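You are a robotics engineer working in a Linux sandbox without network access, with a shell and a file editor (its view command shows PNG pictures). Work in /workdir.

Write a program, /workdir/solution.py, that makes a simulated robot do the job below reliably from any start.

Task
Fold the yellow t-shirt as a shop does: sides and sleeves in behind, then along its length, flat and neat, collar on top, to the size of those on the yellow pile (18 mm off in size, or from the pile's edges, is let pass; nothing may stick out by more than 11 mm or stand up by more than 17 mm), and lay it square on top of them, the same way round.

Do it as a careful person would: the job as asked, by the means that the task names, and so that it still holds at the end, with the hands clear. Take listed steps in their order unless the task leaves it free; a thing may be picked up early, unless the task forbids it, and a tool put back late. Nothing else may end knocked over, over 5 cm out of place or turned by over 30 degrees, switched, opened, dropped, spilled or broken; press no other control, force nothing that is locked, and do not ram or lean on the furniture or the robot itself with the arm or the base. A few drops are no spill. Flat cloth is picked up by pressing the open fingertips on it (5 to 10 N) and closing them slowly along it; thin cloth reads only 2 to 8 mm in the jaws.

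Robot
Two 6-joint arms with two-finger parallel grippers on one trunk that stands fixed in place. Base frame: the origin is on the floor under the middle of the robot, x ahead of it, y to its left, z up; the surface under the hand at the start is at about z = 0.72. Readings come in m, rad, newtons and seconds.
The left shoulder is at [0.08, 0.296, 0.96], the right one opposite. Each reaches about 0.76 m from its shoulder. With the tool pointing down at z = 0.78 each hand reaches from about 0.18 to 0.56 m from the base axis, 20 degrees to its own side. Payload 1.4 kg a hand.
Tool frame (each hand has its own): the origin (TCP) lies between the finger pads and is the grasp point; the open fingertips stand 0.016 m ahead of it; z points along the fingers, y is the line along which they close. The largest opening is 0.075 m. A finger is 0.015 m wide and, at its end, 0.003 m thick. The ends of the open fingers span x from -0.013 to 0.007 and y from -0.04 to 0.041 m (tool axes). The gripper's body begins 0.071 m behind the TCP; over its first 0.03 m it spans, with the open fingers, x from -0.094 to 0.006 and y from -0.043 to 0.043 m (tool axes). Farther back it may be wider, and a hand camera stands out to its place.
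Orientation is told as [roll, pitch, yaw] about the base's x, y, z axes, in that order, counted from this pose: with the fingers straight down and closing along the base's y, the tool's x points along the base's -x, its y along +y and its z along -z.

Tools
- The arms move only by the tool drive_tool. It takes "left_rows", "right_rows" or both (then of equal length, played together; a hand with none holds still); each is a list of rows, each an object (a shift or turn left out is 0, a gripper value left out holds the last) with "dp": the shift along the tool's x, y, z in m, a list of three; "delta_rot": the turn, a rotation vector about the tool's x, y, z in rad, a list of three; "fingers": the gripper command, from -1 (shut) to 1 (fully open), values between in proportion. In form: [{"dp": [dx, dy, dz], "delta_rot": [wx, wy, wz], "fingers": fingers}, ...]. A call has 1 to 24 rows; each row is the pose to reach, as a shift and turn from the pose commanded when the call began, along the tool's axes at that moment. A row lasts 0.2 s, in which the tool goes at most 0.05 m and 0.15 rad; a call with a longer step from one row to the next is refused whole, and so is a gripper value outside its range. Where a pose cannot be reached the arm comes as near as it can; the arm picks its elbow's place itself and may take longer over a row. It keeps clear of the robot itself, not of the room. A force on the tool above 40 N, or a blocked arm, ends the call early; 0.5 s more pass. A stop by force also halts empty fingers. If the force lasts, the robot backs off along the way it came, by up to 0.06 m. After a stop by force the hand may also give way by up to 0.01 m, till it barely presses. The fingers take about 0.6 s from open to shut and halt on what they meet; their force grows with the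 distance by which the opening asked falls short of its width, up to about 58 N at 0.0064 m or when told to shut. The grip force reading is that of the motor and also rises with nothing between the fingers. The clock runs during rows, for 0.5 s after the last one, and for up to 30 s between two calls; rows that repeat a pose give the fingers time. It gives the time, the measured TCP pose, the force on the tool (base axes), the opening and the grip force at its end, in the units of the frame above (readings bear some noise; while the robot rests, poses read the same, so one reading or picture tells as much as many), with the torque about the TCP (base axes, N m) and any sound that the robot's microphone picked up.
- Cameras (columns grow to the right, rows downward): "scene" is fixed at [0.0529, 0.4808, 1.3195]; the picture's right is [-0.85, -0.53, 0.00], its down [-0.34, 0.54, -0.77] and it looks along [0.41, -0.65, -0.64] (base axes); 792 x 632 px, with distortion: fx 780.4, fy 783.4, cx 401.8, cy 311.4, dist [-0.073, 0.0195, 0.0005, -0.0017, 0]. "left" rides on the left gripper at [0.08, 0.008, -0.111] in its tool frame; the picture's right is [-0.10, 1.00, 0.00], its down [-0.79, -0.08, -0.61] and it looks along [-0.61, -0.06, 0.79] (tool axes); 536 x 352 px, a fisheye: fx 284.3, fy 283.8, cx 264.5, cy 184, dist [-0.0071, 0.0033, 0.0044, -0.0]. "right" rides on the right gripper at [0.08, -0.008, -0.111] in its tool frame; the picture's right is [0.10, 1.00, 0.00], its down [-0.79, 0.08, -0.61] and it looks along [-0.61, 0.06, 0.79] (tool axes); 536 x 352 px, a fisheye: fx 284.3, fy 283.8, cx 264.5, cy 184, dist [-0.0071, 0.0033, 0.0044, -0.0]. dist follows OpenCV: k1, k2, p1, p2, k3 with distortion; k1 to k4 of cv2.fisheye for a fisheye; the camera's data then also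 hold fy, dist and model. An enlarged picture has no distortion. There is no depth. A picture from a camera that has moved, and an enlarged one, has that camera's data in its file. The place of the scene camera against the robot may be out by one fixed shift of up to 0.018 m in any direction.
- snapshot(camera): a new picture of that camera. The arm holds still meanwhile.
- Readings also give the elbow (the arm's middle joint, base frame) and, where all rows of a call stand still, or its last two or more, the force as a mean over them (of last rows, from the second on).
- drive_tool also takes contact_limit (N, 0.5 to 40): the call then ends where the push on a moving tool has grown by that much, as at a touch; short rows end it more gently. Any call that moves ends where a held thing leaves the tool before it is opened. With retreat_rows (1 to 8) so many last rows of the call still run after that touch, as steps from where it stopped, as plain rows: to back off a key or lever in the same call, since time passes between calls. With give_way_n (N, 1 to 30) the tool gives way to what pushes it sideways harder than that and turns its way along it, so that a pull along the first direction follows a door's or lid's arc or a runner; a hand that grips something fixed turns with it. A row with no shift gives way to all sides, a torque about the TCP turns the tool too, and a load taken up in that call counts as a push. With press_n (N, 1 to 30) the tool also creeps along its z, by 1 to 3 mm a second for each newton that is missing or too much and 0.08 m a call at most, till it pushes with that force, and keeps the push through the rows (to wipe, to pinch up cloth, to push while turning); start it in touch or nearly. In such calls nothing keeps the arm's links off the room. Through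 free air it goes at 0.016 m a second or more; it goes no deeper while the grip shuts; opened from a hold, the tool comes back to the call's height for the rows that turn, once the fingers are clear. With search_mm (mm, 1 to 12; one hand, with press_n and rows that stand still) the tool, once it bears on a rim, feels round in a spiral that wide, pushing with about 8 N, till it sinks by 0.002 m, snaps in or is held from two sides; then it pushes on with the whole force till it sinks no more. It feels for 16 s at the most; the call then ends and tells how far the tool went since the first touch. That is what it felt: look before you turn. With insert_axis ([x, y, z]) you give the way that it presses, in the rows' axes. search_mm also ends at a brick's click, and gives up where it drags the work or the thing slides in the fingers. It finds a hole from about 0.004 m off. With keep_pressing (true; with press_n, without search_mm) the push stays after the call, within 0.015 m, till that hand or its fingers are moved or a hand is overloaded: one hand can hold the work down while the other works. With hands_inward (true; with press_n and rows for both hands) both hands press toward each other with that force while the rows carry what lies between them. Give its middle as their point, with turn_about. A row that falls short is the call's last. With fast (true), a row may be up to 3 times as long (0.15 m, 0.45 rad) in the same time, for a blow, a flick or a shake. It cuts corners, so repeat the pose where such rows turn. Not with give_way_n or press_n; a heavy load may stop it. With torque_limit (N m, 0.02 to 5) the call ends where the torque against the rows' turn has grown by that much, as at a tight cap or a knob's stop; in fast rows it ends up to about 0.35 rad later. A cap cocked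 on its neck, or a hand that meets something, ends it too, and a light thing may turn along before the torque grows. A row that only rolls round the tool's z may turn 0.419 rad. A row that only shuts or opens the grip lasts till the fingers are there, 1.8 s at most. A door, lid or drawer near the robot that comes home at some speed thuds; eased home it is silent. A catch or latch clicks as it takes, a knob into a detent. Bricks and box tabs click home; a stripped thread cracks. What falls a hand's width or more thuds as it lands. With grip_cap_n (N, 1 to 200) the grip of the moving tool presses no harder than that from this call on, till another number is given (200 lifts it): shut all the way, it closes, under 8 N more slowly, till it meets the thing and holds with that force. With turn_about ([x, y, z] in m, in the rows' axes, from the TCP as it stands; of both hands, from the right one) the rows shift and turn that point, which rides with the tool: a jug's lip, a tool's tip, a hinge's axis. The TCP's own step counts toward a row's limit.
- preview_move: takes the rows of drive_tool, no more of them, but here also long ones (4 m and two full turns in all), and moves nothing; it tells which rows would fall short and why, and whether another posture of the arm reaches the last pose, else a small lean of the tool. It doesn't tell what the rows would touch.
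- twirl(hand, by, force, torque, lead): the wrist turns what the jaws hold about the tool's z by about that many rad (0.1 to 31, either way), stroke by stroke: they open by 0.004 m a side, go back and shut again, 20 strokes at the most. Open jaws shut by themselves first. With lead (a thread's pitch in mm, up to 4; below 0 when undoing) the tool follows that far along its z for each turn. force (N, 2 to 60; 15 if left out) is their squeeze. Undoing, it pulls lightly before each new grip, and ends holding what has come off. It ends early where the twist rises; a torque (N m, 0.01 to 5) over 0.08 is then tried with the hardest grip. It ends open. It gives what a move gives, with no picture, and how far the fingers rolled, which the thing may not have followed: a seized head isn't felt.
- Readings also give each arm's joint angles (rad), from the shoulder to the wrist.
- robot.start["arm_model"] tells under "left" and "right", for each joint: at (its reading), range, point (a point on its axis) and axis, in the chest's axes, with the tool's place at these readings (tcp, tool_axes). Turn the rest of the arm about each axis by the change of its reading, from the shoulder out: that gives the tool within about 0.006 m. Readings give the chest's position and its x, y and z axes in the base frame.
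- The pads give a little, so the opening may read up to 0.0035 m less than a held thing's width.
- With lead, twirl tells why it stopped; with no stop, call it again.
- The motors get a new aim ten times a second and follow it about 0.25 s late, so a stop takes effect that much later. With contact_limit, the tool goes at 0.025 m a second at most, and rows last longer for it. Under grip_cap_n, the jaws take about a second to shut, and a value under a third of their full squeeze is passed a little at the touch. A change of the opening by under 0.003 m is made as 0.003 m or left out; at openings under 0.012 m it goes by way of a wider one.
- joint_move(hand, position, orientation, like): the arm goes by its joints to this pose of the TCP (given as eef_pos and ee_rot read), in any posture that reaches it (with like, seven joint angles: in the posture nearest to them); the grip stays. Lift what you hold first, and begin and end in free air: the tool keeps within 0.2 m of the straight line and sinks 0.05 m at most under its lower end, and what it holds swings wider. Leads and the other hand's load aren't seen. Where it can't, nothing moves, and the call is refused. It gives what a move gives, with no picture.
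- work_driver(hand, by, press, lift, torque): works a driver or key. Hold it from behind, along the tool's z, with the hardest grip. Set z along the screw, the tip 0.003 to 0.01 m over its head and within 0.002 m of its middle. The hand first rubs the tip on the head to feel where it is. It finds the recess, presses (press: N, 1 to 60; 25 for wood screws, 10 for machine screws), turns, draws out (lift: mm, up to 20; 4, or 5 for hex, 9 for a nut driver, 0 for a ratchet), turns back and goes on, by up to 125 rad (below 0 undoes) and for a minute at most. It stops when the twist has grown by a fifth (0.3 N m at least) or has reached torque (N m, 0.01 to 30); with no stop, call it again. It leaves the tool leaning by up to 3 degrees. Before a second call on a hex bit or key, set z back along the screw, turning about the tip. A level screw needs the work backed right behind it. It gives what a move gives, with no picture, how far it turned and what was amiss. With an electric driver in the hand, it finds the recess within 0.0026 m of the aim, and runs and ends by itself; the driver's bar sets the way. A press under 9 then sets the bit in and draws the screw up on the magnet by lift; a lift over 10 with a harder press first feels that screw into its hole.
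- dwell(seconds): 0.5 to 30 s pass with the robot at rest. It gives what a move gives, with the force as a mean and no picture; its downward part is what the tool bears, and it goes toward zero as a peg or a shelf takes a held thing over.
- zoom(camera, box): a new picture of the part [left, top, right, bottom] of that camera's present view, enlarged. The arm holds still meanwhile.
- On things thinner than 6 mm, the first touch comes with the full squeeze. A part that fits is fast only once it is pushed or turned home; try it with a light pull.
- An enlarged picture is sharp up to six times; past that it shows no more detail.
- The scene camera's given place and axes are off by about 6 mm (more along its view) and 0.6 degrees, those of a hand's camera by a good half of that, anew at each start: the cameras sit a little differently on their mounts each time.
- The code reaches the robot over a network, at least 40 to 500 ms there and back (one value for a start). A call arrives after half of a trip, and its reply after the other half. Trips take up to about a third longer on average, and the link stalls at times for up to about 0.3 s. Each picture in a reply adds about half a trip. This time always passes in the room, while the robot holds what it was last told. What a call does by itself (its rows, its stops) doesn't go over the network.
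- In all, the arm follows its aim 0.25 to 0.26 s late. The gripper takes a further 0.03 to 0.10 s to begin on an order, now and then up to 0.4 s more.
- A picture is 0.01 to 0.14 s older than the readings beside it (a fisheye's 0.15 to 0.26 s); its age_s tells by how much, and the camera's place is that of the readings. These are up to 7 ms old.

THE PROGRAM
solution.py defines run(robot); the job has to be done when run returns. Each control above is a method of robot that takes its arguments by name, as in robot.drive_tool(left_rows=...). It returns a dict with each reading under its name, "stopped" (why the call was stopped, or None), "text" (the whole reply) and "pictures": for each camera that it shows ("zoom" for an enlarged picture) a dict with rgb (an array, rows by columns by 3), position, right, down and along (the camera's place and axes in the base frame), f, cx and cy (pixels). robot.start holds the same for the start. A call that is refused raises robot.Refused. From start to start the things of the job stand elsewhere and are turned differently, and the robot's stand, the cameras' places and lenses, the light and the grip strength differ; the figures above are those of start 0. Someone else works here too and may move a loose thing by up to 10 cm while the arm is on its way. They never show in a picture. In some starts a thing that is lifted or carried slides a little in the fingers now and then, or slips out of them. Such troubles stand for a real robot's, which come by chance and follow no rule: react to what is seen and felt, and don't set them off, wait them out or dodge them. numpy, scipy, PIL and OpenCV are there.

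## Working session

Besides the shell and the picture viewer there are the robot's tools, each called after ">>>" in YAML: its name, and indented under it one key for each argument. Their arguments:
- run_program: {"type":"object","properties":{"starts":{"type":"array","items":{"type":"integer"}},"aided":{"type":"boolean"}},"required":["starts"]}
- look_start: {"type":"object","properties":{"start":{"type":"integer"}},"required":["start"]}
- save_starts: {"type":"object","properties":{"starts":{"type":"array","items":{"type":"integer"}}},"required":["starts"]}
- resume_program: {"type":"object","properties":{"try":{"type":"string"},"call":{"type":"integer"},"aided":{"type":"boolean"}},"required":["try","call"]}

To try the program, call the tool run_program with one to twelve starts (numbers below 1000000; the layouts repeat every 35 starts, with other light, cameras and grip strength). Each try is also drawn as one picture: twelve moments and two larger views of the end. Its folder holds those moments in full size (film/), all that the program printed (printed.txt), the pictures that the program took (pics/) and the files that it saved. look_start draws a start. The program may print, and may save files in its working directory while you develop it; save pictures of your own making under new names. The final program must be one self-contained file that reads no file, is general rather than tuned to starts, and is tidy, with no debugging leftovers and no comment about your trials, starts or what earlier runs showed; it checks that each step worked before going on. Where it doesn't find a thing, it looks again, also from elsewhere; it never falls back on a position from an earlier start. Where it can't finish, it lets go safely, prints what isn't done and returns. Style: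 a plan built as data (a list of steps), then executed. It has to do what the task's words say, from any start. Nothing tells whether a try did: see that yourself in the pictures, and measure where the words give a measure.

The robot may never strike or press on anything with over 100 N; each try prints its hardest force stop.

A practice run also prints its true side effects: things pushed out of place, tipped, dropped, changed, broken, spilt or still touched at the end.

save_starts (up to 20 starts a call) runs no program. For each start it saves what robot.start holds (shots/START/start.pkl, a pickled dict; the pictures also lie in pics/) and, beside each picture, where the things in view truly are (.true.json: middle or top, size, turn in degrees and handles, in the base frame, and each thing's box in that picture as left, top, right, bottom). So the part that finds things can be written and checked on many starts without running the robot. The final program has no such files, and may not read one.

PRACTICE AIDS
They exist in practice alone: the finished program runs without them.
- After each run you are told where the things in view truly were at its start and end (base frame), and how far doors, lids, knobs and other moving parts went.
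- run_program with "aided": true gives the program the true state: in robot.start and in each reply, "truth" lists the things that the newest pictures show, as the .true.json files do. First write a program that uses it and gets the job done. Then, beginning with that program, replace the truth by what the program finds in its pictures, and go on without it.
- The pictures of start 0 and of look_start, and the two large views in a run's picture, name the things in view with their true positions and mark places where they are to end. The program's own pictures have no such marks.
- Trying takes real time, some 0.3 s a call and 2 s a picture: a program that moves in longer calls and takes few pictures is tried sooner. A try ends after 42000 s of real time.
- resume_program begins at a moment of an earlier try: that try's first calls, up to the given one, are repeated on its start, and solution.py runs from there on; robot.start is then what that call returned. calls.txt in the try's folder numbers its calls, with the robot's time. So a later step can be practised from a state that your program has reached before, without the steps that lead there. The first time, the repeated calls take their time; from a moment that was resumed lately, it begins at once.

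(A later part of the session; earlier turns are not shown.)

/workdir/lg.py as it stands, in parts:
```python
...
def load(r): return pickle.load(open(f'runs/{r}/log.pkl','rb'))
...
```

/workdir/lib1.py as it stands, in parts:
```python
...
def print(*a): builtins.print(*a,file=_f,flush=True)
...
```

```bash
cd /workdir; cat lib1.py lib2.py e6.py
```

```text
import numpy as np, pickle, time
from scipy.spatial.transform import Rotation as Rot
import builtins
_f=open('log.txt','w')
def print(*a): builtins.print(*a,file=_f,flush=True)
say=builtins.print
R0=np.diag([-1.,1,-1])
def rv(v): return Rot.from_rotvec(v).as_matrix()
def lg(R): return Rot.from_matrix(R).as_rotvec()
def rpy(r): return Rot.from_euler('xyz',r).as_matrix()@R0
H=('left','right')
def ori(yaw=0,tilt=0,lean=0):
    """yaw; tilt of the fingers towards the heading; lean of the fingers to the right of the heading (deg)"""
    return rv([0,0,np.radians(yaw)])@rv([-np.radians(lean),0,0])@rv([0,-np.radians(tilt),0])@R0
def tip(p,R): return np.array(p,float)-R[:,2]*.016,R
def fing(w): return 2*w/.075-1
def ease(n): 
    t=np.arange(1,n+1)/n; return t-np.sin(2*np.pi*t)/(2*np.pi)*.8
class Bot:
    def __init__(s,robot):
        s.r=robot; s.last=robot.start; s.log=[]; s.t0=time.time(); s.rec('start',robot.start)
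    def pose(s,h): return np.array(s.last[h+'_eef_pos']),rpy(s.last[h+'_ee_rot'])
    def tip(s,h): p,R=s.pose(h); return p+R[:,2]*.016
    def rec(s,tag,r,**kw):
        d=dict(r); d['tag']=tag; d.update(kw); s.log.append(d)
    def save(s): pickle.dump(s.log,open('log.pkl','wb'))
    def rows(s,paths,tag='',ref=None,**kw):
        a={}
        for h,path in paths.items():
            p0,Rc=ref[h] if ref else s.pose(h); rows=[]
            for p,R,f in path:
                row={'dp':list(map(float,Rc.T@(p-p0))),'delta_rot':list(map(float,lg(Rc.T@R)))}
                if f is not None: row['fingers']=float(f)
                rows.append(row)
            a[h+'_rows']=rows
        r=s.r.drive_tool(**a,**kw); s.last=r; s.rec(tag,r)
        print(f"{tag} t={r['clock']:.1f} real={time.time()-s.t0:.0f}",r['stopped'] or '')
        for h in paths:
            print('    ',h,'tip',np.round(s.tip(h),4),'err',np.round((s.pose(h)[0]-paths[h][-1][0])*1e3,1),'rerr',np.round(np.degrees(lg(s.pose(h)[1]@paths[h][-1][1].T)),1),'F',r[h+'_force'],'open',r[h+'_opening'],r[h+'_grip_force'])
        for l in r['text'].split('\n'):
            if 'reach' in l or 'sound' in l or 'left the' in l or 'leant' in l: print('    >>',l)
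        return r
    def play(s,paths,tag='',**kw):
        out={h:[] for h in paths}; prev={h:s.pose(h) for h in paths}; n=len(next(iter(paths.values())))
        for i in range(n):
            k=int(np.ceil(max(max(np.linalg.norm(paths[h][i][0]-prev[h][0])/.048,np.linalg.norm(lg(paths[h][i][1]@prev[h][1].T))/.145,1e-6) for h in paths)))
            for h in paths:
                p,R,f=paths[h][i]; w=lg(R@prev[h][1].T)
                out[h]+=[(prev[h][0]+(p-prev[h][0])*j/k,rv(w*j/k)@prev[h][1],f) for j in range(1,k+1)]; prev[h]=(p,R)
        n=len(next(iter(out.values()))); ref=None
        for i in range(0,n,24):
            r=s.rows({h:q[i:i+24] for h,q in out.items()},tag,ref,**kw)
            if r['stopped']:break
            ref={h:q[min(n,i+24)-1][:2] for h,q in out.items()}
        return r
    def go(s,tag='',f=None,n=1,**t):
        kw={k:t.pop(k) for k in list(t) if k not in H}; paths={}
        for h,(p,R) in t.items():
            p0,Ra=s.pose(h); w=lg(R@Ra.T)
            paths[h]=[(p0+(np.array(p)-p0)*k,rv(w*k)@Ra,f) for k in (ease(n) if n>1 else [1])]
        return s.play(paths,tag,**kw)
    def still(s,hs,fs,tag='',**kw): return s.rows({h:[(*s.pose(h),f) for f in fs] for h in hs},tag,**kw)
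    def snap(s,*cams,tag=''):
        for cam in cams:
            r=s.r.snapshot(camera=cam); s.rec('snap '+tag,{**s.last,**r})
def shirt_frame(t):
    c=np.array(t['own_corners'])[:,:2]; o=(c[0]+c[1])/2; u=(c[2]+c[3])/2-o; u/=np.linalg.norm(u); return o,u,np.array([-u[1],u[0]])
def bar(c,tilts):
    """c = x,y,z,heading,lean,span"""
    d=np.array([np.cos(np.radians(c[3])),np.sin(np.radians(c[3])),0])*c[5]/2
    return {'left':tip(c[:3]+d,ori(c[3],tilts[0],c[4])),'right':tip(c[:3]-d,ori(c[3],tilts[1],c[4]))}
def rod(a,t):
    c,s=np.cos(t),np.sin(t); x,y,z=a; k=1-c
    return np.array([[c+x*x*k,x*y*k-z*s,x*z*k+y*s],[x*y*k+z*s,c+y*y*k,y*z*k-x*s],[x*z*k-y*s,y*z*k+x*s,c+z*z*k]])
def lgf(R):
    w=np.array([R[2,1]-R[1,2],R[0,2]-R[2,0],R[1,0]-R[0,1]])/2; s=np.linalg.norm(w); c=(np.trace(R)-1)/2
    return w if s<1e-9 else w*np.arctan2(s,c)/s
class Chain:
    def __init__(s,m,chest=(0,0,.96)):
        k=[0,1,3,4,5,6]
        s.at=np.array(m['at'])[k];s.pt=np.array(m['point'])[k]+chest;s.ax=np.array(m['axis'])[k];s.R=np.array(m['tool_axes']).T;s.rng=np.array(m['range'])[k]+[.06,-.06]
        s.ax=s.ax/np.linalg.norm(s.ax,axis=1,keepdims=True); u,_,vt=np.linalg.svd(s.R); s.R=u@vt; s.tip=np.array(m['tcp'])+chest+s.R[:,2]*.016
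        s.rng[2,0]=.55
    def fk(s,q):
        R=np.eye(3);t=np.zeros(3);P=np.zeros((6,3));A=np.zeros((6,3))
        for i in range(6):
            P[i]=R@s.pt[i]+t;A[i]=R@s.ax[i]; R=R@rod(s.ax[i],q[i]-s.at[i]); t=P[i]-R@s.pt[i]
        return R@s.tip+t,R@s.R,P,A
    def ik(s,p,R,q=None):
        q=np.array(s.at if q is None else q,float); w=.02
        for it in range(40):
            p1,R1,P,A=s.fk(q); e=np.r_[p-p1,w*lgf(R@R1.T)]; J=np.vstack([np.cross(A,p1-P).T,w*A.T]); free=np.ones(6,bool)
            for _ in range(3):
                Jf=J*free; dq=np.linalg.solve(Jf.T@Jf+2e-5*np.eye(6),Jf.T@e)
                hit=free&(((q<=s.rng[:,0]+1e-9)&(dq<0))|((q>=s.rng[:,1]-1e-9)&(dq>0)))
                if not hit.any():break
                free&=~hit
            m=np.abs(dq).max(); q=np.clip(q+dq*min(1,.3/max(m,1e-9)),s.rng[:,0],s.rng[:,1])
            if m<1e-3:break
        p1,R1,_,_=s.fk(q); return q,p1,R1
def spline(W,n):
    from scipy.interpolate import PchipInterpolator
    W=np.array(W,float); d=np.r_[0,np.cumsum(np.linalg.norm(np.diff(W[:,:3],axis=0),axis=1))]
    return PchipInterpolator(d/d[-1],W)(ease(n))
def barpath(ch,C,f=None):
    out={h:[] for h in H}; q={h:None for h in H}; worst={h:0 for h in H}
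    for c in C:
        d=np.array([np.cos(np.radians(c[3])),np.sin(np.radians(c[3])),0])*c[5]/2
        for h,p,R in (('left',c[:3]+d,ori(c[3],c[6],c[4])),('right',c[:3]-d,ori(c[3],c[7],c[4]))):
            q[h],p1,R1=ch[h].ik(p,R,q[h]); worst[h]=max(worst[h],np.degrees(np.linalg.norm(lgf(R@R1.T)))); out[h].append((*tip(p,R1),f))
    print('worst rot',worst); return out
def unit(a): return np.array([np.cos(np.radians(a)),np.sin(np.radians(a))])
def armpath(ch,h,C,f=None):
    out=[];q=None;worst=0
    for c in C:
        R=ori(*c[3:6]); q,p1,R1=ch[h].ik(c[:3],R,q); worst=max(worst,np.degrees(np.linalg.norm(lgf(R@R1.T)))); out.append((*tip(c[:3],R1),f))
    if worst>3: print('worst',h,round(worst))
    return {h:out}
def tilt_for(ch,h,p,yaw,z=.76):
    for tl in range(0,45,3):
        R=ori(yaw,tl); q,p1,R1=ch[h].ik(np.r_[p,z],R)
        if np.linalg.norm(lgf(R@R1.T))<.01: break
    return tl
def shut(b,hs,op,n,press=5):
    b.still(hs,list(np.linspace(fing(op),-1,n+1)[1:])+[-1],'close',press_n=press)
    return all(b.last[h+'_opening']>.0012 for h in hs)
def shirt(b):
    for d in b.log[::-1]:
        if 'pictures' in d and d['pictures']:
            for t in d.get('truth',[]):
                if 'neck' in t: return t
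def pile(b):
    return max((x for d in b.log for x in d.get('truth',[]) if x['name'].startswith('folded')),key=lambda x:x['centre'][2])
def bar3(ch,C,f=None):
    """rows x,y,z,heading,lean,span,tiltL,tiltR; the fold line lies across the heading"""
    out={}
    for h,sg in (('left',1),('right',-1)):
        out.update(armpath(ch,h,[np.r_[c[:2]+sg*unit(c[3]+90)*c[5]/2,c[2],c[3]-sg*90,c[6 if sg>0 else 7],-sg*c[4]] for c in np.array(C,float)],f))
    return out
def plan_turn(ch,C,Ct,a0,a1,pts,y0):
    P={}
    for h,(pu,pv) in pts.items():
        W=[]
        for k in np.r_[0,ease(int(max(15,abs(a1-a0)/4.5)))]:
            a=a0+(a1-a0)*k; W.append([*(C+(Ct-C)*k+(unit(a)*pu+unit(a+90)*pv)*(1+.01*k)),.724,a+y0,0,0])
        P[h]=np.array(W)
    return P
def to(b,ch,tag,f=None,n=1,**t):
    return b.go(tag,f=f,n=n,**{h:armpath(ch,h,[np.array(c,float)])[h][0][:2] for h,c in t.items()})
def turn(b,ch,P,ro,F):
    Q={h:armpath(ch,h,P[h])[h] for h in H}
    for z,n in ((.80,1),(.737,4)): to(b,ch,'down',f=fing(ro),n=n,**{h:[*P[h][0,:2],z,*P[h][0,3:]] for h in H})
    b.still(H,[None]*5,'press',press_n=F); b.snap('left','right')
    b.rows({h:[(p+b.pose(h)[0]-Q[h][0][0],R,f) for p,R,f in Q[h][1:]] for h in H},'turn',press_n=F); b.snap('left','right')
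    b.go('up',**{h:(b.pose(h)[0]+[0,0,.06],b.pose(h)[1]) for h in H})
def plan_zig(ch,t,V,cy):
    c=np.array(t['own_corners'])[:,:2]; nk=np.array(t['neck'][:2]); w=c[0]-c[1]; w/=np.linalg.norm(w); u=np.array([w[1],-w[0]])
    a=c[0]+u*.045-w*(.1825-.112); w2=c[3]-c[2]; w2/=np.linalg.norm(w2); u2=np.array([w2[1],-w2[0]]); bb=nk+u2*(.44-.483)+w2*.112
    d=bb-a; psi=np.degrees(np.arctan2(d[1],d[0])); m=(a+bb)/2; sp=.395; tl=tilt_for(ch,'left',bb,psi)
    hd=87; n=unit(hd-90); c0=np.array([.34,cy]); e=V['e']
    def W(s,h,lean): return [*(c0+n*s),.722+h,hd,lean,sp,8,0]
    lift=spline([[*m,.727,psi,0,sp,tl,0],[m[0]+.015,m[1]-.01,.82,psi+3,8,sp,tl,0],[(m[0]+c0[0])/2+.02,(m[1]+cy)/2,1.0,(psi+hd)/2,26,sp,tl/2+8,4],W(0,.425,42)],16)
    lay1=spline([W(0,.425,42),W(.02,.385,40),W(.19,.215,28)],10)
    lay2=spline([W(.19,.215,28),W(e+.125,.125,25),W(e+.022,.035,25),W(e+.015,.022,25)],11)
    return a,bb,psi,tl,[barpath(ch,c) for c in (lift,lay1,lay2,[np.array(W(e+.005,.017,25)),np.array(W(e,.014,25))])],n
def strip(t):
    u=np.array(t['neck'][:2])-t['centre'][:2]; u/=np.linalg.norm(u); return np.array(t['neck'][:2]),u,np.degrees(np.arctan2(u[1],u[0]))
def stack(b):
    P=sorted((x for x in b.log[-1]['truth'] if x['name'].startswith('folded')),key=lambda x:x['centre'][2]); print('PILE',[(x['centre'],x['yaw']+90) for x in P])
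    return np.array(P[-1]['centre'][:2]),P[-1]['yaw']+90
def main(b):
    robot=b.r; key=[x for x in robot.start['truth'] if 'neck' in x][0]['centre']; V=VAR[round(key[0],3),round(key[1],3)]; print(V); op=.05
    ch={h:Chain(robot.start['arm_model'][h]) for h in H}
    b.go('look',left=([.28,.2,.99],ori(-10)),right=([.28,-.3,.99],ori(-10)),f=1); b.snap('left','right'); home,hp=stack(b)
    b.go('look',left=([.28,.2,.99],ori(-35)),right=([.28,-.15,.99],ori(25))); b.snap('left','right','scene')
    o,u,v=shirt_frame(shirt(b)); C=o+u*.255; cy=C[1]
    turn(b,ch,plan_turn(ch,C,C+[np.clip(.53-C[0],.02,.06),0],np.degrees(np.arctan2(u[1],u[0])),50,{'left':(.095,.17),'right':(-.15,-.12)},0),.05,5)
    b.go('look',left=([.33,cy+.2,.98],ori(0)),right=([.26,cy-.16,.98],ori(30)),f=fing(op)); b.snap('left','right','scene')
    print(shirt(b))
    a_=np.radians(hp); left=home[1]+.115*np.cos(a_)+.122*abs(np.sin(a_)); cy=max(left+.275,min(0,cy+.04)); print('cy',cy)
    a,bb,psi,tl,P,n=plan_zig(ch,shirt(b),V,cy)
    at=lambda z:dict(left=[*bb,z,psi,tl,0],right=[*a,z,psi,0,0])
    to(b,ch,'a',**at(.80)); b.snap('left','right')
    to(b,ch,'b',n=3,**at(.745)); b.snap('left','right')
    for att in range(2):
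        to(b,ch,'c',f=fing(op),**at(.730)); b.still(H,[None]*5,'press',press_n=5); b.snap('left','right')
        if shut(b,H,op,3 if att==0 else 5): break
        op=.06; to(b,ch,'up',f=fing(op),**at(.75))
    else: return say('no pinch')
    b.snap('left','right')
    b.play(P[0],'lift'); b.snap('scene')
    if min(b.last[h+'_opening'] for h in H)<.0012: return say('lost')
    b.play(P[1],'lay1')
    b.play(P[2],'lay2'); b.snap('left','right')
    b.play(P[3],'lay3'); b.snap('left','right')
    b.play({h:[(b.pose(h)[0]+np.r_[-n*k*.02,k*.06+.0005],b.pose(h)[1],fing(.03)) for k in (0,.02,.04,.4,1)] for h in H},'open')
    b.go('strip',left=([.33,cy+.25,.98],ori(-10)),right=([.34,cy-.06,.97],ori(0)),f=1); b.snap('scene','left','right')
    t=shirt(b); print('STRIP',t); nk,u,hd=strip(t); M=nk-u*.233
    turn(b,ch,plan_turn(ch,M,np.array([.44,.125]),hd,0,{'left':(.11,V['tv']),'right':(-.11,-V['tv'])},-45),V['to'],V['tF'])
    b.go('strip2',left=([.3,.2,.98],ori(-20)),right=([.28,-.12,.98],ori(20)),f=1); b.snap('left','right','scene')
    t=shirt(b); print('STRIP2',t); nk,u,hd=strip(t); M=nk-u*.233
    goal=np.array([np.clip(home[0],V['x0'],.41),-.19]); c,pp=home,hp
    for att in range(3):
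        to(b,ch,'pile',right=[c[0]-.03,c[1],.93,pp,0,0]); b.snap('right'); c,pp=stack(b)
        if np.linalg.norm(c-goal)<.018 or att==2: break
        to(b,ch,'pile',n=4,right=[*c,.792,pp,0,0]); b.still(['right'],[None]*6,'press',press_n=V['dF']); b.snap('right')
        Q=armpath(ch,'right',[np.r_[c+(goal-c)*1.1*k,.782,pp+(hp-pp)*k,0,0] for k in np.r_[0,ease(int(np.clip(np.linalg.norm(goal-c)/.015,5,24)))]])['right']
        b.rows({'right':[(p+b.pose('right')[0]-Q[0][0],R,f) for p,R,f in Q[1:]]},'drag',press_n=V['dF']); b.snap('right'); c,pp=stack(b)
        b.go('up',right=(b.pose('right')[0]+[0,0,.05],b.pose('right')[1]))
    sp=V['sp']; tl,tr=25,20; op=V['op']; d=unit(pp)
    B=lambda z:[*M,z,hd,0,sp,tl,tr]
    b.play(bar3(ch,[[*M,.86,hd,0,.3,tl,tr]],fing(op)),'a3'); b.snap('left','right')
    b.play(bar3(ch,spline([[*M,.86,hd,0,.3,tl,tr],B(.79),B(.755)],5)),'b3'); b.snap('left','right')
    for att in range(2):
        b.play(bar3(ch,[B(.736)],fing(op)),'c3'); b.still(H,[None]*5,'press',press_n=V['F']); b.snap('left','right')
        if shut(b,H,op,3 if att==0 else 5,press=V['F']): break
        op=.06; b.play(bar3(ch,[B(.76)],fing(op)),'up')
    else: return say('no pinch 3')
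    b.snap('left','right')
    W=lambda s,h,l,t=0:[*(c+d*s),.782+h,pp,l,sp,tl+t,tr]
    top=[M[0]+.01,M[1]-.06,1.05,hd/2+pp/2,32,sp,tl,tr]
    b.play(bar3(ch,spline([B(.73),[*M,.87,hd,8,sp,tl,tr],top],12)),'lift3'); b.snap('scene','left','right')
    if min(b.last[h+'_opening'] for h in H)<.0012: return say('lost 3')
    b.play(bar3(ch,spline([top,W(.135,.29,45,5)],10)),'carry'); b.snap('scene','left','right')
    ln=V['ln']
    b.play(bar3(ch,spline([W(.135,.29,45,5),W(.13,.235,42,5),W(0,.115,32),W(-.08,.05,ln),W(-.095,.035,ln)],15)),'lay4'); b.snap('scene','left','right')
    b.play(bar3(ch,[W(-.11,.026,ln),W(-.12,V['h'],ln)]),'lay5'); b.snap('left','right')
    b.play({h:[(b.pose(h)[0]+np.r_[-d*k*.015,k*.07+.0005],b.pose(h)[1],fing(.03)) for k in (0,.02,.04,.4,1)] for h in H},'open3'); b.snap('left','right')
    b.go('end',left=([.3,.25,.98],ori(-30)),right=([c[0]-.05,c[1]-.05,.97],ori(-30)),f=1)
    to(b,ch,'end',right=[c[0]-.03,c[1],.95,pp,0,0]); b.snap('left','scene','right'); t=shirt(b); print('FOLDED',t); c,pp=stack(b)
    for att in range(2):
        n=unit(pp+90); mv=home-c
        if np.linalg.norm(mv)<.025 or mv@n>-.01: break
        mv=n*(mv@n)+unit(pp)*np.clip(mv@unit(pp),(mv@n)*.3,-(mv@n)*.3)
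        p0=c+n*.15; p1=c+n*.115; yw=pp+90
        to(b,ch,'back',right=[*p0,.88,yw,-15,0]); b.snap('right'); to(b,ch,'back',n=4,right=[*p0,.733,yw,-15,0]); b.snap('right')
        b.play(armpath(ch,'right',spline([[*p0,.733,yw,-15,0],[*p1,.733,yw,-15,0],[*(p1+mv),.733,yw+hp-pp,-15,0]],int(np.clip(np.linalg.norm(mv)/.013+4,6,24)))),'push'); b.snap('right')
        to(b,ch,'up',right=[*(p1+mv+n*.02),.735,yw,-15,0]); to(b,ch,'up',right=[*(p1+mv+n*.03),.88,yw,-15,0]); c=c+mv
        to(b,ch,'end',right=[c[0]-.03,c[1],.95,pp,0,0]); b.snap('scene','right'); c,pp=stack(b); print('END',shirt(b))
def run(robot):
    b=Bot(robot)
    try: main(b)
    finally: b.save()
```

```bash
cd /workdir; cat off.py t2.py lg.py rep.py fake.py tfake.py mk6.py; head -c 1500 runs/013_start0/log.txt; ls runs
```

```text
"""offline helpers: run the program's own vision on logged pictures"""
import pickle,numpy as np,cv2,glob,time
from lg import load,snaps,after,sh,grid,lab
exec(''.join(open(f'/workdir/src/{f}.py').read() for f in('a_geom','b_vision','c_shapes')))
np.set_printoptions(precision=1,suppress=True,linewidth=200)
def arms(L): return {h:Arm(h,L[0]) for h in HANDS}
def pic(A,d,h=None):
    h=h or next(iter(d['pictures'])); A[h].read(d); return Picture(d['pictures'][h],A[h])
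def pics(A,L,tag,k=0,hands=HANDS):
    i=[j for j,d in enumerate(L) if d['tag']==tag][k]+1; out=[]
    while i<len(L) and L[i]['tag'].startswith('snap'):
        if next(iter(L[i]['pictures'])) in hands: out.append(pic(A,L[i])); out[-1].truth=L[i].get('truth')
        i+=1
    return out
def tshirt(P):
    t=next(x for p in P for x in p.truth if 'neck' in x); return t
def flat_truth(t):
    c=np.array(t['own_corners'])[:,:2]; o=(c[0]+c[1])/2; hd=bearing(np.array(t['neck'][:2])-o); return Thing(SHIRT,o-unit(hd)*HEM,hd)
def pile_truth(P):
    t=max((x for p in P for x in p.truth if x['name'].startswith('folded')),key=lambda x:x['centre'][2]); return np.array(t['centre'][:2]),t['yaw']+90
def calibrate(A,L,truth=False):
    P=pics(A,L,'look',0)+pics(A,L,'look',1)
    g=flat_truth(tshirt(P)) if truth else search(P,SHIRT,(.3,.65,-.2,.3),np.arange(-30,31,5))
    t=fit(P,g,1e-4 if truth else .05,ERROR_SPREAD,(.06,.045,.03,.018,.01,.008))
    for h in HANDS: A[h].usual_error=A[h].error=np.mean([p.error for p in P if p.arm.hand==h],0)
    return t,g,P
def draw(p,t,txt=''):
    im=np.ascontiguousarray(np.clip(p.image*215,0,255).astype(np.uint8)); X,N=t.outline(); ok,uv,_=p.edges(X,N,.008)
    for q,k in zip(p.pixels(X),ok): cv2.circle(im,tuple(int(x) for x in np.clip(q,-999,999)),2,(0,0,255) if k else (255,0,0),-1)
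    return lab(im,txt)
def topview(p,place,hd,z,ur=.17,vr=.17,res=.001):
    U,V=np.meshgrid(np.arange(ur,-ur,-res),np.arange(vr,-vr,-res),indexing='ij'); X=np.dstack([place+U[...,None]*unit(hd)+V[...,None]*unit(hd+90),U*0+z])
    return cv2.remap(p.image,p.pixels(X).astype(np.float32),None,cv2.INTER_LINEAR)
RUNS=[r[5:] for r in sorted(glob.glob('runs/013_*')+glob.glob('runs/010_*'))]
from off import *
for r in RUNS:
    L=load(r); A=arms(L); t0=time.time(); t,g,P=calibrate(A,L); dt=time.time()-t0; T=flat_truth(tshirt(P))
    print(r,'coarse',(g.place-T.place)*1e3,'fit',(t.place-T.place)*1e3,round(t.heading-T.heading,1),t.edge_count,round(t.agreement,2),round(dt,2),np.degrees(A['left'].error[:6]),A['left'].error[6:]*1e3)
import pickle,numpy as np,cv2
from cam import *
def load(r): return pickle.load(open(f'runs/{r}/log.pkl','rb'))
def snaps(L,cam): return [(i,d) for i,d in enumerate(L) if d['tag'].startswith('snap') and cam in d['pictures']]
def after(L,tag,cam,k=0):
    i=[j for j,d in enumerate(L) if d['tag']==tag][k]
    return next(d for j,d in snaps(L,cam) if j>i)
def sh(d): return next((t for t in d['truth'] if 'neck' in t),None)
def grid(ims,cols,out='v/m.jpg'):
    ims=list(ims)
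    while len(ims)%cols: ims.append(ims[0]*0)
    cv2.imwrite(out,np.vstack([np.hstack(ims[i:i+cols]) for i in range(0,len(ims),cols)])[...,::-1])
def lab(im,t): im=np.ascontiguousarray(im); cv2.putText(im,str(t),(4,16),0,.55,(255,0,0),2); return im
import sys,re,ast,numpy as np
def box(t):
    c=np.array(t['corners'])[:,:2]; e=[np.linalg.norm(c[i]-c[(i+1)%4]) for i in range(4)]; return np.round(e,3)
for r in sys.argv[1:]:
    print('==',r)
    for l in open(f'runs/{r}/log.txt'):
        k=l.split(' ')[0]
        if k in('STRIP','STRIP2','FOLDED','END'):
            t=eval(l[len(k):]); print(k,t['centre'],box(t),t['top_z'],'neck',t['neck'][:2], t['corners'] if k=='FOLDED' else '')
        elif k=='PILE' or l.startswith("{'e'"): print(l.strip())
"""kinematic stand-in for the robot, to catch program errors"""
import pickle,numpy as np,sys,copy
from scipy.spatial.transform import Rotation as Rot
R0=np.diag([-1.,1,-1])
class Fake:
    class Refused(Exception): pass
    def __init__(s,start,truth=None):
        s.start=pickle.load(open(f'/workdir/shots/{start}/start.pkl','rb')); s.st={k:v for k,v in s.start.items() if k not in('pictures','arm_model')}
        if truth: s.start['truth']=truth
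        s.truth=truth
    def drive_tool(s,**a):
        n=None
        for h in('left','right'):
            rows=a.get(h+'_rows')
            if not rows: continue
            assert 1<=len(rows)<=24 and n in(None,len(rows)); n=len(rows)
            p=np.array(s.st[h+'_eef_pos']);R=Rot.from_euler('xyz',s.st[h+'_ee_rot']).as_matrix()@R0; lp=np.zeros(3);lw=np.zeros(3)
            for r in rows:
                dp=np.array(r.get('dp',[0,0,0]));w=np.array(r.get('delta_rot',[0,0,0]))
                if np.linalg.norm(dp-lp)>.05 or max(np.linalg.norm(w-lw),(Rot.from_rotvec(lw).inv()*Rot.from_rotvec(w)).magnitude())>.15: print('!!! step too long',h,np.linalg.norm(dp-lp),np.linalg.norm(w-lw))
                lp,lw=dp,w
                if 'fingers' in r: assert -1<=r['fingers']<=1; s.st[h+'_opening']=max((r['fingers']+1)/2*.075,.003)
            s.st[h+'_eef_pos']=list(p+R@dp); s.st[h+'_ee_rot']=list(Rot.from_matrix(R@Rot.from_rotvec(w).as_matrix()@R0).as_euler('xyz'))
        s.st['clock']+=.2*n+.5
        return {**s.st,'stopped':None,'text':''}
    def snapshot(s,camera): return {'pictures':{camera:s.start['pictures'][camera]},'truth':s.truth}
import sys,numpy as np,os,io,contextlib
from cam import truth; T={s:truth(s) for s in map(int,sys.argv[1:])}
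from fake import Fake
os.chdir('tmp'); sys.path.insert(0,'/workdir')
import solution as S
for s in T:
    f=Fake(s,T[s]); t=[x for x in T[s] if 'neck' in x][0]; out=[]; S.print=lambda *a: out.append(' '.join(map(str,a)))
    piles=[x for x in T[s] if x['name'].startswith('folded')]
    orow=S.Bot.rows
    def rows(b,paths,tag='',ref=None,**kw):
        p0={h:b.tip(h) for h in paths}; r=orow(b,paths,tag,ref,**kw)
        def put(Ct,an):
            P=lambda pu,pv:[*(Ct+S.unit(an)*(pu-.255)+S.unit(an+90)*pv),.722]
            t.update(own_corners=[P(0,.1825),P(0,-.1825),P(.386,-.2745),P(.386,.2745)],neck=P(.483,0),centre=P(.26,0))
        if tag=='turn':
            o,u,v=S.shirt_frame(t); C=o+u*.255
            put(C+[np.clip(.53-C[0],.02,.06),0],50) if abs(u[1])<.5 else put(np.array([.44,.125]),0)
        if tag=='open': put(np.array([.405,(b.tip('left')+b.tip('right'))[1]/2]),87)
        if tag in('drag','push'):
            d=(b.tip('right')-p0['right'])*(.9 if tag=='drag' else 1)+[0,.035*(tag=='push'),0]
            for x in piles: x['centre']=[x['centre'][0]+d[0],x['centre'][1]+d[1],x['centre'][2]]
        return r
    S.Bot.rows=rows; S.run(f); S.Bot.rows=orow
    print(s,round(f.st['clock']),[ (l,next((m.split()[0] for m in out[i:] if ' t=' in m),'')) for i,l in enumerate(out) if l.startswith('worst') and 'rot' not in l and int(l.split()[2])>12])
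from mkvar import *
S=[0,1,3,4,7,8,13,16,19,26,30,34]; V={}
for i,s in enumerate(S):
    V[s]=dict(e=-.045,tv=[.06,.085][i%2],to=[.04,.075][i//2%2],tF=[4,7][i//6],dF=[8,12,16][i%3],x0=[.37,.395][i//3%2],sp=[.15,.18][i//2%2],op=[.04,.06][(i+i//4)%2],F=[5,8][i//3%2],ln=[15,30][i//3%2],h=[.014,.022][i//6])
build(V,'e6.py')
{'e': -0.045, 'tv': 0.06, 'to': 0.04, 'tF': 4, 'dF': 8, 'x0': 0.37, 'sp': 0.15, 'op': 0.04, 'F': 5, 'ln': 15, 'h': 0.014}
look t=1.6 real=7 
     left tip [0.281  0.2008 0.9724] err [ 1.   0.8 -1.6] rerr [-0.1 -0.1 -0.1] F [3.3, -1.1, 1.5] open 0.075 0.0
     right tip [ 0.2845 -0.2982  0.9744] err [4.4 1.8 0.4] rerr [-0.1 -0.3 -0.1] F [2.7, 0.8, 1.5] open 0.075 0.1
PILE [([0.348, -0.345, 0.73], -5.0), ([0.354, -0.349, 0.751], -2.0), ([0.345, -0.345, 0.772], -3.0)]
look t=3.7 real=18 
     left tip [0.2797 0.1989 0.9752] err [-0.3 -1.1  1.2] rerr [0.1 0.1 0.3] F [1.2, -0.6, 0.9] open 0.075 0.0
     right tip [ 0.2741 -0.1532  0.974 ] err [-5.8 -3.2  0. ] rerr [-0.   0.4 -0.1] F [-2.1, -2.1, -2.3] open 0.075 0.0
worst left 7
worst left 9
down t=6.8 real=35 
     left tip [0.5711 0.2352 0.7991] err [-1.1  1.4 -0.9] rerr [ 0.2 -0.2 -0.4] F [-9.1, 1.3, -0.3] open 0.0499 0.0
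     right tip [ 0.3052 -0.0353  0.8027] err [-0.2  1.   2.7] rerr [ 0.2 -0.   0.4] F [-0.5, -1.5, 0.8] open 0.0499 0.1
worst left 7
down t=8.4 real=41 
     left tip [0.5713 0.2341 0.7393] err [-0.8  0.3  2.3] rerr [-0.2  0.1  0.1] F [6.2, -0.9, -0.7] open 0.0499 0.1
     right tip [ 0.3063 -0.0377  0.7376] err [ 0.9 -1.4  0.6] rerr [ 0.2 -0.  -0.1] F [-0.4, -0.4, 1.7] open 0.0499 0.1
press t=10.0 real=93 
     left tip [0.5724 0.2333 0.7276] err [  1.1  -0.8 -11.7] rerr [-0.   0.   0.1] F [7.3, -0.5, -1.3] open 0.0499 0.0
     right tip [ 0.3057 -0.0382  0.7272] err [ -0.6  -0.5 -10.4] rerr [-0.1  0.   0.1] 002_start1
004_start0
005_start11
006_start19
006_start23
006_start5
008_start110
008_start145
008_start180
008_start40
008_start5
008_start75
009_start5
010_start0
010_start1
010_start13
010_start16
010_start19
010_start26
010_start3
010_start30
010_start34
010_start4
010_start7
010_start8
011_start11
011_start17
011_start20
011_start27
011_start28
012_start5
013_start0
013_start1
013_start13
013_start16
013_start19
013_start26
013_start3
013_start30
013_start34
013_start4
013_start7
013_start8
```

```bash
cd /workdir; python3 rep.py runs/013_start0 runs/013_start1 2>&1 | head -40; grep -n FOLDED runs/013_start0/log.txt; ls runs/013_start0; python3 -c "
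import pickle
L=pickle.load(open('runs/013_start0/log.pkl','rb'))
print([d['tag'] for d in L])
print(L[0].keys())
print(L[-1]['truth'])
print(L[5]['text'])
"
```

```text
== runs/013_start0
Traceback (most recent call last):
  File "/workdir/rep.py", line 6, in <module>
    for l in open(f'runs/{r}/log.txt'):
             ~~~~^^^^^^^^^^^^^^^^^^^^^
FileNotFoundError: [Errno 2] No such file or directory: 'runs/runs/013_start0/log.txt'
139:FOLDED {'name': 'yellow t-shirt', 'centre': [0.359, -0.19, 0.789], 'corners': [[0.439, -0.32, 0.764], [0.482, -0.08, 0.771], [0.25, -0.075, 0.797], [0.241, -0.288, 0.792]], 'top_z': 0.812, 'own_corners': [[0.484, -0.09, 0.795], [0.445, -0.281, 0.789], [0.439, -0.3, 0.764], [0.424, -0.157, 0.787]], 'lies_open': 0.34, 'neck': [0.476, -0.19, 0.788]}
calls.txt
film
film.png
log.pkl
log.txt
pics
printed.txt
solution.py
['start', 'look', 'snap ', 'snap ', 'look', 'snap ', 'snap ', 'snap ', 'down', 'down', 'press', 'snap ', 'snap ', 'turn', 'snap ', 'snap ', 'up', 'look', 'snap ', 'snap ', 'snap ', 'a', 'snap ', 'snap ', 'b', 'snap ', 'snap ', 'c', 'press', 'snap ', 'snap ', 'close', 'snap ', 'snap ', 'lift', 'snap ', 'lay1', 'lay2', 'snap ', 'snap ', 'lay3', 'snap ', 'snap ', 'open', 'strip', 'snap ', 'snap ', 'snap ', 'down', 'down', 'press', 'snap ', 'snap ', 'turn', 'snap ', 'snap ', 'up', 'strip2', 'snap ', 'snap ', 'snap ', 'pile', 'snap ', 'pile', 'press', 'snap ', 'drag', 'snap ', 'up', 'pile', 'snap ', 'a3', 'snap ', 'snap ', 'b3', 'snap ', 'snap ', 'c3', 'press', 'snap ', 'snap ', 'close', 'snap ', 'snap ', 'lift3', 'snap ', 'snap ', 'snap ', 'carry', 'snap ', 'snap ', 'snap ', 'lay4', 'snap ', 'snap ', 'snap ', 'lay5', 'snap ', 'snap ', 'open3', 'snap ', 'snap ', 'end', 'end', 'snap ', 'snap ', 'snap ', 'back', 'snap ', 'back', 'snap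 ', 'push', 'snap ', 'up', 'up', 'end', 'snap ', 'snap ']
dict_keys(['stopped', 'text', 'clock', 'left_eef_pos', 'left_ee_rot', 'left_force', 'left_torque', 'left_opening', 'left_grip_force', 'left_joint angles', 'left_elbow', 'right_eef_pos', 'right_ee_rot', 'right_force', 'right_torque', 'right_opening', 'right_grip_force', 'right_joint angles', 'right_elbow', 'chest position', 'chest axes', 'truth', 'pictures', 'arm_model', 'tag'])
[{'name': 'yellow t-shirt', 'centre': [0.327, -0.335, 0.789], 'corners': [[0.403, -0.466, 0.772], [0.454, -0.228, 0.775], [0.225, -0.212, 0.795], [0.203, -0.425, 0.792]], 'top_z': 0.812, 'own_corners': [[0.459, -0.241, 0.793], [0.407, -0.432, 0.789], [0.399, -0.45, 0.764], [0.394, -0.307, 0.787]], 'lies_open': 0.33, 'neck': [0.444, -0.343, 0.788]}, {'name': 'folded yellow t-shirt', 'centre': [0.342, -0.342, 0.751], 'size': [0.215, 0.244, 0.021], 'yaw': -95.0, 'tilt': 0, 'foot_top_z': [0.739, 0.763]}, {'name': 'folded yellow t-shirt', 'centre': [0.338, -0.338, 0.73], 'size': [0.215, 0.244, 0.021], 'yaw': -98.0, 'tilt': 0, 'foot_top_z': [0.718, 0.742]}, {'name': 'red tape gun', 'centre': [0.364, 0.514, 0.749], 'size': [0.307, 0.125, 0.058], 'yaw': 10.0, 'tilt': 0, 'foot_top_z': [0.72, 0.778], 'handles': [[0.275, 0.481, 0.749]]}]
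taken
```

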